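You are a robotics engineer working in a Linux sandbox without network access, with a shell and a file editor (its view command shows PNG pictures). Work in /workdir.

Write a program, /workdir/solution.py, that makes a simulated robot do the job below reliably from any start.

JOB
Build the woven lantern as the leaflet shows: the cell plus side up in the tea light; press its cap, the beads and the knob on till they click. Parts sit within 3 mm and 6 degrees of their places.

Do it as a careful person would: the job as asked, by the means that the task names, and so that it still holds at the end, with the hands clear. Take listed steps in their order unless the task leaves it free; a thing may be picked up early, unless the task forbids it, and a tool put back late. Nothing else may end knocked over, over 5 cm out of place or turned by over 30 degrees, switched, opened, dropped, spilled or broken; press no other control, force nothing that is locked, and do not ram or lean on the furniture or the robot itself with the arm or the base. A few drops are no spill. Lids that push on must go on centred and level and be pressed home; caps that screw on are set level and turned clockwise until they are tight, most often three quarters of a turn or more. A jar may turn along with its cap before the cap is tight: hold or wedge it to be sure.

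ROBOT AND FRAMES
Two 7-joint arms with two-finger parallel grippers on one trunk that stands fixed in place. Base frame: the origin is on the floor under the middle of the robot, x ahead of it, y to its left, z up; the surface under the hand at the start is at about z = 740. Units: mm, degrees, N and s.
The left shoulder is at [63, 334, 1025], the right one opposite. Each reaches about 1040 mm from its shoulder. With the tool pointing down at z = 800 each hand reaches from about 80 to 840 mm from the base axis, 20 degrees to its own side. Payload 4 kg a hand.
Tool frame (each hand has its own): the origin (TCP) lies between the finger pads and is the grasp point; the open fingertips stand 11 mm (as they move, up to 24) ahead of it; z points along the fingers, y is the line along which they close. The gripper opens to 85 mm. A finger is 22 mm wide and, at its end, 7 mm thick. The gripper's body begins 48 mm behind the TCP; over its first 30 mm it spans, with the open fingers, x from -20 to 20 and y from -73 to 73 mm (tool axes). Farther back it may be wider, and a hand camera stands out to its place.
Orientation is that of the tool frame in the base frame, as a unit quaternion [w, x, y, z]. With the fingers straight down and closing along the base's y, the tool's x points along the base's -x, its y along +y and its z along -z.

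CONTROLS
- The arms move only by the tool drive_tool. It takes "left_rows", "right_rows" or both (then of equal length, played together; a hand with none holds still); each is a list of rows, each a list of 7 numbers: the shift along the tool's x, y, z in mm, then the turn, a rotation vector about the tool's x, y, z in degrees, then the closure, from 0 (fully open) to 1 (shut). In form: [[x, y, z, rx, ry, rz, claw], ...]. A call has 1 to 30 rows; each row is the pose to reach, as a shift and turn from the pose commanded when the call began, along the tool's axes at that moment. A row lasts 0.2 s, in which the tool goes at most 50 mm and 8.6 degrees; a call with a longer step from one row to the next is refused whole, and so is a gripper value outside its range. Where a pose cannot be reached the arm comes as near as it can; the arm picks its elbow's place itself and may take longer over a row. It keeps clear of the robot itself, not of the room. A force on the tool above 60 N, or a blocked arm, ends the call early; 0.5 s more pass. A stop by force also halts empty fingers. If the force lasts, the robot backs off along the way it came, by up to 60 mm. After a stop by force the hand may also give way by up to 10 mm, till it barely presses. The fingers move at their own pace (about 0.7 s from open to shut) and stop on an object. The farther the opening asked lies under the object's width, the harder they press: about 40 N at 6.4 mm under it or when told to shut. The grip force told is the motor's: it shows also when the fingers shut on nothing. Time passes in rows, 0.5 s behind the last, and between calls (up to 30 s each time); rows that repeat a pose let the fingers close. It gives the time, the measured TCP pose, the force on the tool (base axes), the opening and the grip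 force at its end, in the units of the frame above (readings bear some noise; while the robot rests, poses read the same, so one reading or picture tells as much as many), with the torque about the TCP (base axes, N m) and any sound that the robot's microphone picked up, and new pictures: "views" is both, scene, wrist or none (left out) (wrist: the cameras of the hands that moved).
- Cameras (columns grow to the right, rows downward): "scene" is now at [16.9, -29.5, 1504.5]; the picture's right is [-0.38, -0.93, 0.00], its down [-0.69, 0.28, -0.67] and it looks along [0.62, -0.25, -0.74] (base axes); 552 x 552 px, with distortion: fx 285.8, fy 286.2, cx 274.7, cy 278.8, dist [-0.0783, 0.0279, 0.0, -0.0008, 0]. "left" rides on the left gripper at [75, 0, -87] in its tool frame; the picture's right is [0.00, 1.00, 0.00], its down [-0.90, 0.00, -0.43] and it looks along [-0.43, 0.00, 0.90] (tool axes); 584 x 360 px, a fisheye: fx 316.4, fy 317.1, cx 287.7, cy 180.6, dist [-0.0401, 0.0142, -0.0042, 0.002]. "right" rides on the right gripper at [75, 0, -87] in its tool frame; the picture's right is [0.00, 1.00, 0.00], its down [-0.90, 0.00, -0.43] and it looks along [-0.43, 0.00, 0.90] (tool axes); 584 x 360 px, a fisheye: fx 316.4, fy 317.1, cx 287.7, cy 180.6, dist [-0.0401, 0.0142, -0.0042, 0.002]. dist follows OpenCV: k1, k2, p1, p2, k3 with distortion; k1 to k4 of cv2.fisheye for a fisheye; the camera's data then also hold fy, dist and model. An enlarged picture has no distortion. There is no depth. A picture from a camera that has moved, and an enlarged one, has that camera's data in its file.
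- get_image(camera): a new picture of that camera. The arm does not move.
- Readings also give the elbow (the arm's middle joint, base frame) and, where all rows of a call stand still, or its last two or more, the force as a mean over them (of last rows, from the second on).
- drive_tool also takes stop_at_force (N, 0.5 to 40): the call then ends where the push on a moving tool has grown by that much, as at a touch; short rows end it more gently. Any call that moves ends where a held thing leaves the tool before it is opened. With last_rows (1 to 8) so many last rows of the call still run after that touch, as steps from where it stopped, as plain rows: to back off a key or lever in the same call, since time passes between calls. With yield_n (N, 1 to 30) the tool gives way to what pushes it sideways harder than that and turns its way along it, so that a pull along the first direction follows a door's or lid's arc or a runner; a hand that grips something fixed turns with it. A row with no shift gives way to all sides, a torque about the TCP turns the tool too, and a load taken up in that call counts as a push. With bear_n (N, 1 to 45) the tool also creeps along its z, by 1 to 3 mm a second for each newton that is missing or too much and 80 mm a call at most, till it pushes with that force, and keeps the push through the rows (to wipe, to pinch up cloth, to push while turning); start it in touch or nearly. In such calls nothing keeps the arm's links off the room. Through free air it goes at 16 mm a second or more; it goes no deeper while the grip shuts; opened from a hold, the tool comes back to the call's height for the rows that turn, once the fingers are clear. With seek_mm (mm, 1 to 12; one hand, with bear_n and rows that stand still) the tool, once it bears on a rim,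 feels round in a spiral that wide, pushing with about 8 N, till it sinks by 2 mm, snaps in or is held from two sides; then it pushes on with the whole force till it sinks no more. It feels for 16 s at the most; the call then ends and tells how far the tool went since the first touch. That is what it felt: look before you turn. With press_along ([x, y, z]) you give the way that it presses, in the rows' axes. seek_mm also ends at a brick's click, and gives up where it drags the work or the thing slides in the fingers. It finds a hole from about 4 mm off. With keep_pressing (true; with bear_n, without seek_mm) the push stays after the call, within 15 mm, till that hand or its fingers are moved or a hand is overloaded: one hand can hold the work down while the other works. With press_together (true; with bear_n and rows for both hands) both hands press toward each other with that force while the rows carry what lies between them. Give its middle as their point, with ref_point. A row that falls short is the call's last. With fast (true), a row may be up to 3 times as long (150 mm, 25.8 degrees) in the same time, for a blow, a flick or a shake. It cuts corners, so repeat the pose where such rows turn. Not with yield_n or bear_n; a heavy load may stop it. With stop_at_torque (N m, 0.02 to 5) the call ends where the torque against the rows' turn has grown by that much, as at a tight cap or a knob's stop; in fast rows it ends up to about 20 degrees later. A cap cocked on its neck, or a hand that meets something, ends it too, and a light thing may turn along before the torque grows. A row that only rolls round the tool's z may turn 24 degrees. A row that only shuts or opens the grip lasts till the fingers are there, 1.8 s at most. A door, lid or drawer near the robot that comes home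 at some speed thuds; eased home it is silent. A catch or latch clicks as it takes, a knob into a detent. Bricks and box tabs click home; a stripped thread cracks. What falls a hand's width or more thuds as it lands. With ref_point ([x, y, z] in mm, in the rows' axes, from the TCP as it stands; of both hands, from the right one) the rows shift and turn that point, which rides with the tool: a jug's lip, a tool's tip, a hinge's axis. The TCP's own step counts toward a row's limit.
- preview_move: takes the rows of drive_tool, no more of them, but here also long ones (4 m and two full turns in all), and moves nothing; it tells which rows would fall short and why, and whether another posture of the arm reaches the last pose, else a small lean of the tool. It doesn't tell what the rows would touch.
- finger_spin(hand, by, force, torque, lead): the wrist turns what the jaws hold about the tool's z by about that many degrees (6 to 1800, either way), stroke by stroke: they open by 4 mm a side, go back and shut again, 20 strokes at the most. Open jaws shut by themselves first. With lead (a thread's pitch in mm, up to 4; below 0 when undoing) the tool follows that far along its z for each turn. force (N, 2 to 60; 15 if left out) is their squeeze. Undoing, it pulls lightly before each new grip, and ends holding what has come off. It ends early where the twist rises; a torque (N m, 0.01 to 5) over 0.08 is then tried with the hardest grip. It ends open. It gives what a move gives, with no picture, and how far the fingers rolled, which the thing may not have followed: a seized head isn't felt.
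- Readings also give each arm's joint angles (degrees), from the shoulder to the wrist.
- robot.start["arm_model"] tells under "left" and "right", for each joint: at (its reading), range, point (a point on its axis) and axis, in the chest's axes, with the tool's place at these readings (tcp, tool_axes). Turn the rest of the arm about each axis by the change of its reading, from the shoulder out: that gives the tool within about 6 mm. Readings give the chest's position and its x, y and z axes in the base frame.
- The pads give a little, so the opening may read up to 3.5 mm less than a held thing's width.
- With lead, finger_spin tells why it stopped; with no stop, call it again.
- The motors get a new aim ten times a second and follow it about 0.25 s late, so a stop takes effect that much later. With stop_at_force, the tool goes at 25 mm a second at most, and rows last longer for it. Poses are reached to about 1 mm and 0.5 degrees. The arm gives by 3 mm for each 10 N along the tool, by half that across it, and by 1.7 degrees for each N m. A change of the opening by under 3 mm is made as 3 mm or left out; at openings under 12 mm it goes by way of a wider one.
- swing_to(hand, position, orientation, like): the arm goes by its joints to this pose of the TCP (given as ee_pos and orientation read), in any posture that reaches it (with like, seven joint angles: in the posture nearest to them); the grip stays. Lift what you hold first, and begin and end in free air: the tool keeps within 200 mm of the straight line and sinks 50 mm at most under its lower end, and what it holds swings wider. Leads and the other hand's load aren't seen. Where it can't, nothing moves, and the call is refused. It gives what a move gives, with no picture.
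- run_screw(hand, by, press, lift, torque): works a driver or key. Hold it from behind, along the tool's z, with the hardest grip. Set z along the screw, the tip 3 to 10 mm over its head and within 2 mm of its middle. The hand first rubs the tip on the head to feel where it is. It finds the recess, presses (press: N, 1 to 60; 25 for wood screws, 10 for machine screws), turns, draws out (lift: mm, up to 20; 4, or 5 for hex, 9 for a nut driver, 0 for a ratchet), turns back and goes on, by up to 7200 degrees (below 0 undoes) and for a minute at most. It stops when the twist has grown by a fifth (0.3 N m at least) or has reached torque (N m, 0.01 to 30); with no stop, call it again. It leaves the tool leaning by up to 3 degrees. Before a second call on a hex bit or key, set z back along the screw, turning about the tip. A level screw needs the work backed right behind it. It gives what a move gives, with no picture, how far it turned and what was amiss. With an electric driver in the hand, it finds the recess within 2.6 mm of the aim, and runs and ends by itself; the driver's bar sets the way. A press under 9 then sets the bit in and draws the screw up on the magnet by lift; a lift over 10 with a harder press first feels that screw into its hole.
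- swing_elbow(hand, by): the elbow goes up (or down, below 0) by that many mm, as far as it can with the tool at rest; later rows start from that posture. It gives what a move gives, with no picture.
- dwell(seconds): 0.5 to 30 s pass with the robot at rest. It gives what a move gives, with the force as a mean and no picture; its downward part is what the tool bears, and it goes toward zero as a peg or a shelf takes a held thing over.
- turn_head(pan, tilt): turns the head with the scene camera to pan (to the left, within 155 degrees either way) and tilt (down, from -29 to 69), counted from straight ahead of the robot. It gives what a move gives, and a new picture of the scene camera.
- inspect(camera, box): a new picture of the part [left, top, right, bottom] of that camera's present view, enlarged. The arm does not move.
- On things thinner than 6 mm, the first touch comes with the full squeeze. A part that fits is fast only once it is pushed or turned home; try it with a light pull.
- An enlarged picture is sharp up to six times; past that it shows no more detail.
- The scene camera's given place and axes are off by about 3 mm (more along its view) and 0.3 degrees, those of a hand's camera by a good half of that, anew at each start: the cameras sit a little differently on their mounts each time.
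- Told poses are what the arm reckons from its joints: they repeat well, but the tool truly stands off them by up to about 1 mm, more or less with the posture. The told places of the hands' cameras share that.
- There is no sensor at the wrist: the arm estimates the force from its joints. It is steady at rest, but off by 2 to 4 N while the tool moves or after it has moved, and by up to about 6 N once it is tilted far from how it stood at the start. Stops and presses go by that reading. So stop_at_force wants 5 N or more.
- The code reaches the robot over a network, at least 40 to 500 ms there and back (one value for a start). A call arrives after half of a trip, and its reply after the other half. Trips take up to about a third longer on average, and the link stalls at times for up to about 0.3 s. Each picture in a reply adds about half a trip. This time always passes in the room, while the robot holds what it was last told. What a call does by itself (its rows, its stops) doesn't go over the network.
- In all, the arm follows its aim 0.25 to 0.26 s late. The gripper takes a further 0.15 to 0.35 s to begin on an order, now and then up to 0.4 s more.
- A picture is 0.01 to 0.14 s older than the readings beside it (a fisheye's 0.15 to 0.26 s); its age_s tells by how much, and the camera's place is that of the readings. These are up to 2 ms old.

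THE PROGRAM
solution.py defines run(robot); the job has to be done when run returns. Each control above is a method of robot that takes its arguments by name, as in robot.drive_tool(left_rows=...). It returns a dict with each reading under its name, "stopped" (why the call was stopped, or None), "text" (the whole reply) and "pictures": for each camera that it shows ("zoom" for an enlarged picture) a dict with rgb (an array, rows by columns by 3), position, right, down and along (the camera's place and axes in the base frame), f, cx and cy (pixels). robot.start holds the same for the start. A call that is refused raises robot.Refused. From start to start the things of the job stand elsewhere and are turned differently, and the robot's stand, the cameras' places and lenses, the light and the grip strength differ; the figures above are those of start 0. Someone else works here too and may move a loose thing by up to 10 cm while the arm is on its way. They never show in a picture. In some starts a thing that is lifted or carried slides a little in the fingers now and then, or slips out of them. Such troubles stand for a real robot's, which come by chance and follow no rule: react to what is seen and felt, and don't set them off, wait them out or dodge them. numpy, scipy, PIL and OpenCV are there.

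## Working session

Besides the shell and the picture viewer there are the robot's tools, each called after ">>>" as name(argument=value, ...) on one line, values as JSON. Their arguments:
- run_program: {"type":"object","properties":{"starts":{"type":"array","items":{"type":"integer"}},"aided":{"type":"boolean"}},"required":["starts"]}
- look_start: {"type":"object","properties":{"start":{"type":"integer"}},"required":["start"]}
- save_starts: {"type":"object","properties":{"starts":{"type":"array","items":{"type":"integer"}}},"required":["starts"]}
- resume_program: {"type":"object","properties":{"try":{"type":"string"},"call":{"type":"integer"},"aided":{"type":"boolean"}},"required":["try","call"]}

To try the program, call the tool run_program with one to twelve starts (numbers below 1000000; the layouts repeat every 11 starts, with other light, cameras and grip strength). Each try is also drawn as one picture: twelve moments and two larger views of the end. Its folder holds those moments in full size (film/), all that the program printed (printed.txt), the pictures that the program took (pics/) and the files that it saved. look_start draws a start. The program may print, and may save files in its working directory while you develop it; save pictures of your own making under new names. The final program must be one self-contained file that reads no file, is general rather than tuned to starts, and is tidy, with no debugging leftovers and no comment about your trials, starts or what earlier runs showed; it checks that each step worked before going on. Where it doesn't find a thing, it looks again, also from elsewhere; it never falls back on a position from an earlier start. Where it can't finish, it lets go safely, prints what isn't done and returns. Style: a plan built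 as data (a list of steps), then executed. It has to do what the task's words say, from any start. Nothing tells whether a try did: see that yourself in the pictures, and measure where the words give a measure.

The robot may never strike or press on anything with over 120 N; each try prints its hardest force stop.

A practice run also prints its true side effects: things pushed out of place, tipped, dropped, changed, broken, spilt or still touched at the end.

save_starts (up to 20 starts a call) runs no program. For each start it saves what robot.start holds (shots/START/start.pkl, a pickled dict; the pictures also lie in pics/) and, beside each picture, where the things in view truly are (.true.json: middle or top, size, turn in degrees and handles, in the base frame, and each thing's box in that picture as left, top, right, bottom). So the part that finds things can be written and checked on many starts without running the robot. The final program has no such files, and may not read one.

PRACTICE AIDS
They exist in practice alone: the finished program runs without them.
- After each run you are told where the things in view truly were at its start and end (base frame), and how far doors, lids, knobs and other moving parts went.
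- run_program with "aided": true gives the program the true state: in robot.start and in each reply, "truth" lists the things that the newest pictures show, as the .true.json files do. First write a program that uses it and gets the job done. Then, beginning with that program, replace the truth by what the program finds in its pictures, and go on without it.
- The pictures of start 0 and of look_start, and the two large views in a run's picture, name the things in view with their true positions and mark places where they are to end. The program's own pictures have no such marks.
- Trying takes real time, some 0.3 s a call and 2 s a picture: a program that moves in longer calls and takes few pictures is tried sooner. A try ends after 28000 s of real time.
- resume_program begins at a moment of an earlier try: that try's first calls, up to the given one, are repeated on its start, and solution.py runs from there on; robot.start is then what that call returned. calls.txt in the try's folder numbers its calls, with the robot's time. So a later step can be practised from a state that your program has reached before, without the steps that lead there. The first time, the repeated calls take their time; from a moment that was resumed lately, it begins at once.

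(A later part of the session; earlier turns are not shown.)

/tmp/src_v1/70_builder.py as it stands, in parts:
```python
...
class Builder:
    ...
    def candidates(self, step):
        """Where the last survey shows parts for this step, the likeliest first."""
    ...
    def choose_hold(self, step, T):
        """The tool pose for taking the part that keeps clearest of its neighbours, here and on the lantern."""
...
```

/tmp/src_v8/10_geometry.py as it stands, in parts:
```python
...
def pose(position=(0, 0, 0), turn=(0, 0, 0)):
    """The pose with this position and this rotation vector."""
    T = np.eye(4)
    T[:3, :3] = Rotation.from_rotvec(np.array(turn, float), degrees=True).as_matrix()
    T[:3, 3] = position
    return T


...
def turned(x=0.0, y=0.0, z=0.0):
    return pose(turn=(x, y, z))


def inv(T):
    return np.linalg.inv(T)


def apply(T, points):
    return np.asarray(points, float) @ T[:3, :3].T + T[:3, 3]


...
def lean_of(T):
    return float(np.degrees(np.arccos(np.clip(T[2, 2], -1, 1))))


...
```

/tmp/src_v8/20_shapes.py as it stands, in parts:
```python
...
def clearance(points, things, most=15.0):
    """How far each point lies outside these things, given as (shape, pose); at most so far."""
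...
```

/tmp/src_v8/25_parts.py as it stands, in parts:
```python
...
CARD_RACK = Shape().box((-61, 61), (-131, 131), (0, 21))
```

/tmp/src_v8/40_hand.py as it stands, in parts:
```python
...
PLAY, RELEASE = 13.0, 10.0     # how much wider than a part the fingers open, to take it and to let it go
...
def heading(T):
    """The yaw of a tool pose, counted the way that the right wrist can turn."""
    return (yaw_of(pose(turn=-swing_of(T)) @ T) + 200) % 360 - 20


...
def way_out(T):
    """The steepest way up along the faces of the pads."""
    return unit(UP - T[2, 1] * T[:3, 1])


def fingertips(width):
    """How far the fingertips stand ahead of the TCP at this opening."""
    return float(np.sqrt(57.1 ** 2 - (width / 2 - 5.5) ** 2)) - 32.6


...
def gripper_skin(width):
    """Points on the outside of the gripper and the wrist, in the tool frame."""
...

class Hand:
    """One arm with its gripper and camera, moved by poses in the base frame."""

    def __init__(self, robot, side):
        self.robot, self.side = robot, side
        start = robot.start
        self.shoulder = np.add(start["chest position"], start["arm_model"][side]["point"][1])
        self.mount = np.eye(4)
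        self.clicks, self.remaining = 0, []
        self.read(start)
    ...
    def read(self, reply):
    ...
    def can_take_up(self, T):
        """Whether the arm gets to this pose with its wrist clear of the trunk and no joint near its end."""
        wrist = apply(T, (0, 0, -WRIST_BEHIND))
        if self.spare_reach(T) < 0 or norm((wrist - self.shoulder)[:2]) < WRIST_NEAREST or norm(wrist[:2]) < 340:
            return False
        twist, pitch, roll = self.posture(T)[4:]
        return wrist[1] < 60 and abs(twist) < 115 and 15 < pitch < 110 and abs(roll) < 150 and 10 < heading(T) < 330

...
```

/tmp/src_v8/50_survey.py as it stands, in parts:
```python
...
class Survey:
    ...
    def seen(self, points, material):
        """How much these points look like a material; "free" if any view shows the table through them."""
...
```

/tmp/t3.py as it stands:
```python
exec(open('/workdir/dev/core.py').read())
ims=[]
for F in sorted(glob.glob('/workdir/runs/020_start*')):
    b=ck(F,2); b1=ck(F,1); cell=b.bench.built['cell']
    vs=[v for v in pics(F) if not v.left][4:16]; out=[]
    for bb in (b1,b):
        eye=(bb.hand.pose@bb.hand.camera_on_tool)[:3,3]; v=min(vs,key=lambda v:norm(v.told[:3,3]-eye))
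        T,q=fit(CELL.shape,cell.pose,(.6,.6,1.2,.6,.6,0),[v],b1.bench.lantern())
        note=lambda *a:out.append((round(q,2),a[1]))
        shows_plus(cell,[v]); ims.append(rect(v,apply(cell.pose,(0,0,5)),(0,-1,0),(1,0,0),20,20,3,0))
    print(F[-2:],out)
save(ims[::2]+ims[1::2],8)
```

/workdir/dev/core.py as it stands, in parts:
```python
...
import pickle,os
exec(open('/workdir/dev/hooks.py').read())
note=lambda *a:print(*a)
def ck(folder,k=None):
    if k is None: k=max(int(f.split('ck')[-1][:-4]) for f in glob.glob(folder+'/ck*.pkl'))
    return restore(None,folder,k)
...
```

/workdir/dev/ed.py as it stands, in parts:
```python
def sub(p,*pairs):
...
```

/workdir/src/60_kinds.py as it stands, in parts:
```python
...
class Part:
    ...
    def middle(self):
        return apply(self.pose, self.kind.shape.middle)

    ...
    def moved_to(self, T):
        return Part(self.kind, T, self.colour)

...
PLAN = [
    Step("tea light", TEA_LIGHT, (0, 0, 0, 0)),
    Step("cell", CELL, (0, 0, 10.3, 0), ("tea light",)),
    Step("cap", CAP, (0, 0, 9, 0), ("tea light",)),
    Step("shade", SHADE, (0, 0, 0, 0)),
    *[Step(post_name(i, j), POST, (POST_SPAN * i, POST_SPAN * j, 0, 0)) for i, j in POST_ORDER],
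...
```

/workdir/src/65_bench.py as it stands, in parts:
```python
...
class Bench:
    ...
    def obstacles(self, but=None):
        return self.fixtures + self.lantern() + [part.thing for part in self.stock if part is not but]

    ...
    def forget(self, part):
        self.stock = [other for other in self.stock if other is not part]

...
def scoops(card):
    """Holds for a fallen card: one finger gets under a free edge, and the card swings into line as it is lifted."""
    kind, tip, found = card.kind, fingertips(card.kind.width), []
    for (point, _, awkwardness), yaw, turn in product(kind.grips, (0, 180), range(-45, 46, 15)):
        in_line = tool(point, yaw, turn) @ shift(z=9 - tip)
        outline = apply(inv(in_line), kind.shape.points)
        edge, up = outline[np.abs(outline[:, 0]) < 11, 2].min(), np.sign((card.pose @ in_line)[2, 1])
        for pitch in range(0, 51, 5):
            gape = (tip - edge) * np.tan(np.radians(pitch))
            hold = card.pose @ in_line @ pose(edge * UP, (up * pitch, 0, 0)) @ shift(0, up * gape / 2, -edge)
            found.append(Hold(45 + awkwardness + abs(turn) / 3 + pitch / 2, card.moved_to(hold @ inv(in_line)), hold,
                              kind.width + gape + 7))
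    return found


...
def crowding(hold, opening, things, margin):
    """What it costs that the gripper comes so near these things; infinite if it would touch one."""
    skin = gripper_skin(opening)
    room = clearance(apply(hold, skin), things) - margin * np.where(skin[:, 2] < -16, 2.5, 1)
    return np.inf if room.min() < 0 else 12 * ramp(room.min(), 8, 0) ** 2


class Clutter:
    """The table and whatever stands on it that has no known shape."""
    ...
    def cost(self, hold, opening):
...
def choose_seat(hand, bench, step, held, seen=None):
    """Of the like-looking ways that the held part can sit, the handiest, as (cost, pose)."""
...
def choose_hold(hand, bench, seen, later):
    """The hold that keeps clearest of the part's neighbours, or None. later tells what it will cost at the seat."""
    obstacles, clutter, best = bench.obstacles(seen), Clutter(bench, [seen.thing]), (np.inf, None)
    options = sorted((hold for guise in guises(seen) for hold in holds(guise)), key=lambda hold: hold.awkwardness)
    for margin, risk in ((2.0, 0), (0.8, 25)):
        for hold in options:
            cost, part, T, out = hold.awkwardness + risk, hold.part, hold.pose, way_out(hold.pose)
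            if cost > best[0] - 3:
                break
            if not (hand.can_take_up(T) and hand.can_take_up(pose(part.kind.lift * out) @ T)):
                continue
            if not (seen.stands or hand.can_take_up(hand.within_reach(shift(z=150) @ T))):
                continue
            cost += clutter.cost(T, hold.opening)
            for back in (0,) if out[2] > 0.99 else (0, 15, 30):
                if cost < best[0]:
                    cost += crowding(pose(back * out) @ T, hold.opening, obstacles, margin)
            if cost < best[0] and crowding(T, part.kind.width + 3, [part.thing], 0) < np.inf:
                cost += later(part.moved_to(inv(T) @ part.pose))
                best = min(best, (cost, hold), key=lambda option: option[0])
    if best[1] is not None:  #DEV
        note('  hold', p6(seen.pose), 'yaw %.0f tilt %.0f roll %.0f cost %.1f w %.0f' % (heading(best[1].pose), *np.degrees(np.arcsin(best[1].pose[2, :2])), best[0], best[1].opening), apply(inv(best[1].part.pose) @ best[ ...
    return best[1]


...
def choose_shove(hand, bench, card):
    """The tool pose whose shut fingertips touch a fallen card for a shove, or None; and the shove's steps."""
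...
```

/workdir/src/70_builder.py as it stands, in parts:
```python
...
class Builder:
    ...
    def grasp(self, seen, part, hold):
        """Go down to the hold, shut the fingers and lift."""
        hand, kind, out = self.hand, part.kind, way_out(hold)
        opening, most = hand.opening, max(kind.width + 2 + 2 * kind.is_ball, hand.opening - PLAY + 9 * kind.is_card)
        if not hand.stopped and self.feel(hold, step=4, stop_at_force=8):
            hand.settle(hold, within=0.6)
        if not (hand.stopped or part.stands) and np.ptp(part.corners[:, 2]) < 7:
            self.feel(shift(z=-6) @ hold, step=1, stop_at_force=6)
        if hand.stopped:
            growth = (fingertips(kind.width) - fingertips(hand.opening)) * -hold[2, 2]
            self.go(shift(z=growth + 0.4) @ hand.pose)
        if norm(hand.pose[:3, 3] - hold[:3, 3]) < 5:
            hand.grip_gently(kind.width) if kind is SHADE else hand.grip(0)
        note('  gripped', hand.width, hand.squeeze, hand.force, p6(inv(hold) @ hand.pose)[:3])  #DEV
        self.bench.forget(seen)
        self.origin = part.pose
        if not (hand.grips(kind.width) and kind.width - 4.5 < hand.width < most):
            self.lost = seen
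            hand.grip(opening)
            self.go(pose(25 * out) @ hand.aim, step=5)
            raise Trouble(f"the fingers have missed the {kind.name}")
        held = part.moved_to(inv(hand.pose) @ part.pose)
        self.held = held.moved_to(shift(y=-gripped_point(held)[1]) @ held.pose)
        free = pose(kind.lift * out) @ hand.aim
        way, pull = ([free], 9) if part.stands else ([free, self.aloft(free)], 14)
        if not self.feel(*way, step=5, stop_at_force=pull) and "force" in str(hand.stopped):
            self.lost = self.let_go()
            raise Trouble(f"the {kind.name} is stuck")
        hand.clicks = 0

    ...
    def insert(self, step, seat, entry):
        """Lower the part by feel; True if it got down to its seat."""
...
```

```bash
cd /workdir && python3 - <<'E'
import sys; sys.path.insert(0,'/workdir/dev')
from ed import sub
U='/workdir/src/70_builder.py'
sub(U,'''        hand, kind, out = self.hand, part.kind, way_out(hold)
        opening, most = hand.opening, max(kind.width + 2 + 2 * kind.is_ball, hand.opening - PLAY + 9 * kind.is_card)
''','''        hand, kind, out, opening = self.hand, part.kind, way_out(hold), self.hand.opening
        most = opening - 2 if kind.is_card and not seen.stands else kind.width + 2 + 2 * kind.is_ball
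''')
E
cat > dev/t_scoop.py <<'E'
exec(open('/workdir/dev/core.py').read())
def trial(k,name,T,show=False):
    b=ck('/workdir/runs/044_start62',k); step=PLAN[k]; bench,hand=b.bench,b.hand
    old=bench.candidates(step,hand.shoulder)[0]; bench.forget(old)
    card=old.moved_to(T(old.pose[:3,3]*(1,1,0)+(0,0,bench.table))); bench.stock.append(card)
    def later(held): return choose_seat(hand,bench,step,held,card)[0]
    t=time.time(); print('==',k,name,card.middle.round())
    h=choose_hold(hand,bench,card,later)
    if h: print('   own clearance',clearance(apply(h.pose,gripper_skin(h.opening)),[card.thing]).min().round(1),'steep %.0f'%(lean_of(h.pose)-90))
    else:
        touch,steps=choose_shove(hand,bench,card)
        if touch is None: print('   no shove')
    print('   %.1f s'%(time.time()-t))
def lean(a,z=21.5,dx=0,dy=0,yaw=0): return lambda p: pose(p+(dx,dy,z))@turned(z=yaw)@turned(y=a)@turned(z=90)
if __name__=='__main__':
  for k in (8,9,10): trial(k,'tent',lean(27,19.5)); trial(k,'steep',lean(10,dx=28))
  trial(8,'on arch',lean(-46)); trial(9,'on arch',lean(-66)); trial(9,'on arch shoved',lean(-56,dx=-28))
  for k in (10,11):
    trial(k,'flat',lean(-90,22.2)); trial(k,'flat out',lean(-90,22.2,dy=44)); trial(k,'flat out turned',lean(-90,22.2,dy=55,yaw=20));trial(k,'flat out turned',lean(-90,22.2,dy=14,yaw=-20))
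  trial(11,'off the end',lean(104,25))
E
python3 dev/t_scoop.py
```

```text
== 8 tent [ 641. -629.  804.]
  hold [ 618.5  -628.7   759.59   21.17   21.17   88.18] yaw 90 tilt -0 roll -3 cost 75.3 w 26 [-0.  0. 81.] in plane 0
   own clearance 2.7 steep 87
   6.4 s
== 8 steep [ 655. -629.  810.]
  hold [ 646.5  -628.7   761.59    7.85    7.85   89.75] yaw 91 tilt 10 roll 10 cost 44.8 w 15 [ 0.  0. 91.] in plane 10
   own clearance 6.5 steep 76
   4.3 s
== 9 tent [ 687. -629.  804.]
  hold [ 664.5  -628.7   759.59   21.17   21.17   88.18] yaw 90 tilt -0 roll -3 cost 73.0 w 26 [ 0.  0. 81.] in plane 0
   own clearance 2.7 steep 87
   3.0 s
== 9 steep [ 701. -629.  810.]
  hold [ 692.5  -628.7   761.59    7.85    7.85   89.75] yaw 90 tilt -0 roll -5 cost 63.2 w 17 [ 0. -0. 81.] in plane 0
   own clearance 2.9 steep 85
   5.3 s
== 10 tent [ 733. -629.  804.]
  hold [ 710.5  -628.7   759.59   21.17   21.17   88.18] yaw 90 tilt -0 roll -8 cost 75.2 w 29 [ 0.  0. 81.] in plane 0
   own clearance 2.7 steep 82
   2.3 s
== 10 steep [ 747. -629.  810.]
  hold [ 738.5  -628.7   761.59    7.85    7.85   89.75] yaw 273 tilt -15 roll 5 cost 67.5 w 18 [ 0.  0. 81.] in plane 15
   own clearance 3.2 steep 75
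   3.0 s
== 8 on arch [ 583. -629.  796.]
  hold [ 618.5  -628.7   761.59  -35.95  -35.95   84.69] yaw 90 tilt 0 roll -46 cost 37.2 w 15 [-0.  0. 81.] in plane 0
   own clearance 6.5 steep 44
   2.0 s
== 9 on arch [ 619. -629.  782.]
  shove [ 649. -629.  768.] [[-28.0, 0.0, 0.0]] yaw 180 tilt -0 cost 8.9
   24.9 s
== 9 on arch shoved [ 595. -629.  789.]
  hold [ 636.5  -628.7   761.59  -43.66  -43.66   82.11] yaw 90 tilt -0 roll -36 cost 65.0 w 20 [ 0. -0. 81.] in plane 0
   own clearance 2.8 steep 54
   2.9 s
== 10 flat [ 661. -629.  762.]
  shove [ 661. -629.  762.] [[0.0, 44.0, 0.0]] yaw 210 tilt -0 cost 7.6
   4.6 s
== 10 flat out [ 661. -585.  762.]
  shove [ 661. -585.  762.] [[-0.0, -0.0, -0.0]] yaw 210 tilt -0 cost 7.6
   4.5 s
== 10 flat out turned [ 664. -591.  762.]
  shove [ 664. -591.  762.] [[0.0, 14.0, 0.0]] yaw 240 tilt -0 cost 7.6
   5.1 s
== 10 flat out turned [ 664. -598.  762.]
  shove [ 664. -598.  762.] [[0.0, 1.0, 0.0]] yaw 210 tilt -0 cost 7.6
   4.0 s
== 11 flat [ 707. -629.  762.]
  shove [ 707. -629.  762.] [[0.0, 44.0, 0.0]] yaw 210 tilt -0 cost 7.6
   4.4 s
== 11 flat out [ 707. -585.  762.]
  shove [ 707. -585.  762.] [[-0.0, -0.0, -0.0]] yaw 210 tilt -0 cost 7.6
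   3.9 s
== 11 flat out turned [ 710. -591.  762.]
  shove [ 710. -591.  762.] [[0.0, 14.0, 0.0]] yaw 240 tilt -0 cost 7.6
   4.6 s
== 11 flat out turned [ 710. -598.  762.]
  shove [ 710. -598.  762.] [[0.0, 1.0, 0.0]] yaw 210 tilt -0 cost 7.6
   3.7 s
== 11 off the end [ 805. -629.  753.]
  shove [ 837. -629.  745.] [[-28.0, -0.0, 0.0]] yaw 180 tilt 30 cost 22.8
   6.7 s
```

```bash
cd /workdir && python3 - <<'E'
import sys; sys.path.insert(0,'/workdir/dev')
from ed import sub
B='/workdir/src/65_bench.py'
sub(B,'''            if cost < best[0] and crowding(T, part.kind.width + 3''','''            if cost < best[0] and clearance(apply(T, between_pads(hold.opening)), obstacles).min() < 0:
                continue
            if cost < best[0] and crowding(T, part.kind.width + 3''')
sub('/workdir/src/40_hand.py','''class Hand:
''','''def between_pads(width):
    """Points that fill the room between the fingertips, in the tool frame."""
    return list(product((-10, 0, 10), np.arange(-width / 2, width / 2, 1.5), fingertips(width) - np.array([0, 10])))


class Hand:
''')
E
cat > /tmp/t2.py <<'E'
__name__='x'
exec(open('/workdir/dev/t_scoop.py').read())
import collections
k=10
b=ck('/workdir/runs/044_start62',k); step=PLAN[k]; bench,hand=b.bench,b.hand
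old=bench.candidates(step,hand.shoulder)[0]; bench.forget(old)
card=old.moved_to(lean(-90,22.2,dy=44)(old.pose[:3,3]*(1,1,0)+(0,0,bench.table)))
cl=Clutter(bench,[card.thing]); obs=bench.obstacles(card); print(p6(dict(bench.fixtures)[CARD_RACK]))
names={id(v):k for k,v in globals().items() if isinstance(v,Shape)}; names.update({id(v.shape):k for k,v in globals().items() if isinstance(v,Kind)})
for h in scoops(card):
    g=apply(inv(h.part.pose)@h.pose,(0,0,15)); w=apply(card.pose,g); steep=lean_of(h.pose)-90; ip=180-lean_of(inv(h.part.pose)@h.pose)
    if w[1]>-560 and g[2]>90 and 33<steep<47 and ip<20 and hand.can_take_up(h.pose):
        pts=apply(h.pose,gripper_skin(h.opening))
        print(g.round(),'ip %.0f steep %.0f head %.0f open %.0f low %.1f'%(ip,steep,heading(h.pose),h.opening,pts[:,2].min()-bench.table),cl.cost(h.pose,h.opening),[(names.get(id(o[0])),float(c.round(1))) for o in obs if (c:=clearance(pts,[o]).min())<3])
E
python3 /tmp/t2.py
```

```text
[ 641.5  -628.7   740.09    0.      0.     90.  ]
[33. -0. 91.] ip 15 steep 35 head 105 open 24 low -1.7 inf [('CARD_RACK', -10.5), ('ARCH_BY_ITS_LEG', -1.4), ('ARCH_BY_ITS_LEG', -1.3)]
[33. -0. 91.] ip 15 steep 40 head 105 open 27 low -1.6 inf [('CARD_RACK', -9.7), ('ARCH_BY_ITS_LEG', -1.2), ('ARCH_BY_ITS_LEG', -1.3)]
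[33.  0. 91.] ip 15 steep 45 head 105 open 31 low -1.3 inf [('CARD_RACK', -6.0), ('ARCH_BY_ITS_LEG', -1.4), ('ARCH_BY_ITS_LEG', -1.4)]
[33. -0. 97.] ip 15 steep 35 head 105 open 20 low 2.0 0.0 [('CARD_RACK', -9.5), ('ARCH_BY_ITS_LEG', -0.8), ('ARCH_BY_ITS_LEG', -1.2)]
[33. -0. 97.] ip 15 steep 40 head 105 open 22 low 2.3 0.0 [('CARD_RACK', -5.7), ('ARCH_BY_ITS_LEG', -1.4), ('ARCH_BY_ITS_LEG', -1.2)]
[33.  0. 97.] ip 15 steep 45 head 105 open 24 low 3.0 0.0 [('CARD_RACK', -1.7), ('ARCH_BY_ITS_LEG', -1.5), ('ARCH_BY_ITS_LEG', -0.9)]
```

```bash
cd /workdir && sed -i 's/for pitch in range(0, 51, 5):/for pitch in range(0, 66, 5):/' src/65_bench.py && sed -i 's/33<steep<47 and ip<20 and hand.can_take_up(h.pose)/38<steep and ip<5 and g[2]>95 and h.pose[0,2]>0/; s/print(g.round(),/print(hand.can_take_up(h.pose),hand.posture(h.pose).round()[4:],/' /tmp/t2.py && python3 /tmp/t2.py; sed 's/dy=44/dy=-44/; s/w\[1\]>-560/w[1]<-698/' /tmp/t2.py > /tmp/t3.py; python3 /tmp/t3.py
```

```text
[ 641.5  -628.7   740.09    0.      0.     90.  ]
False [-140.   43.   83.] ip 0 steep 40 head 90 open 19 low 4.1 0.0 [('CARD_RACK', -3.0)]
False [-136.   34.   76.] ip 0 steep 45 head 90 open 21 low 4.8 0.0 [('CARD_RACK', 0.0)]
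False [-128.   25.   66.] ip 0 steep 50 head 90 open 24 low 5.6 0.0 []
True [-111.   18.   48.] ip 0 steep 55 head 90 open 27 low 5.9 0.0 []
False [-79.  14.  14.] ip 0 steep 60 head 90 open 30 low 6.5 0.0 []
True [-43.  16. -23.] ip 0 steep 65 head 90 open 35 low 7.4 0.0 []
False [-140.   43.  263.] ip 0 steep 40 head 270 open 19 low 4.1 0.0 [('CARD_RACK', -3.0)]
False [-136.   34.  256.] ip 0 steep 45 head 270 open 21 low 4.8 0.0 [('CARD_RACK', 0.0)]
False [-128.   25.  246.] ip 0 steep 50 head 270 open 24 low 5.6 0.0 []
False [-111.   18.  228.] ip 0 steep 55 head 270 open 27 low 5.9 0.0 [('POST', -1.6)]
False [-79.  14. 194.] ip 0 steep 60 head 270 open 30 low 6.5 0.0 [('POST', -2.2), ('PANEL', -0.6)]
False [-43.  16. 157.] ip 0 steep 65 head 270 open 35 low 7.4 0.0 [('POST', -0.7), ('PANEL', -0.5)]
[ 641.5  -628.7   740.09    0.      0.     90.  ]
True [-106.   38.   58.] ip 0 steep 40 head 90 open 19 low 4.1 108.45 [(None, -15.0), ('CARD_RACK', -3.0)]
True [-97.  32.  47.] ip 0 steep 45 head 90 open 21 low 4.8 93.7 [(None, -15.0), ('CARD_RACK', 0.0)]
True [-84.  28.  32.] ip 0 steep 50 head 90 open 24 low 5.6 86.4 [(None, -15.0)]
True [-66.  26.  13.] ip 0 steep 55 head 90 open 27 low 5.9 78.0 [(None, -15.0)]
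True [-48.  27.  -7.] ip 0 steep 60 head 90 open 30 low 6.5 76.55 [(None, -15.0)]
True [-32.  31. -24.] ip 0 steep 65 head 90 open 35 low 7.4 76.25 [(None, -15.0)]
False [-106.   38.  238.] ip 0 steep 40 head 270 open 19 low 4.1 30.450000000000003 [('CARD_RACK', -3.0)]
False [-97.  32. 227.] ip 0 steep 45 head 270 open 21 low 4.8 23.8 [('CARD_RACK', 0.0)]
False [-84.  28. 212.] ip 0 steep 50 head 270 open 24 low 5.6 10.200000000000001 []
False [-66.  26. 193.] ip 0 steep 55 head 270 open 27 low 5.9 1.7 []
False [-48.  27. 173.] ip 0 steep 60 head 270 open 30 low 6.5 0.75 []
False [-32.  31. 156.] ip 0 steep 65 head 270 open 35 low 7.4 0.45 []
```

```bash
cd /workdir && wc -l src/* && ls runs | tail -5 && cat dev/final.sh dev/build.sh
```

```text
     8 src/00_header.py
    89 src/10_geometry.py
   136 src/20_shapes.py
   107 src/25_parts.py
   174 src/30_vision.py
   242 src/40_hand.py
   178 src/50_survey.py
   140 src/60_kinds.py
   185 src/62_strays.py
   329 src/65_bench.py
   581 src/70_builder.py
  2169 total
047_start203
047_start204
047_start205
047_start206
048_start200
#!/bin/sh
cd /workdir; cat src/[0-9]*.py | grep -v '#DEV$' | python3 -c "
import sys,re
s=sys.stdin.read()
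s=re.sub(r'\n+(# -{20,})',r'\n\n\n\1',s)
sys.stdout.write(s)" > solution.py; python3 -m py_compile solution.py
#!/bin/sh
cd /workdir; cat src/[0-9]*.py "$@" > solution.py; python3 -m py_compile solution.py
```

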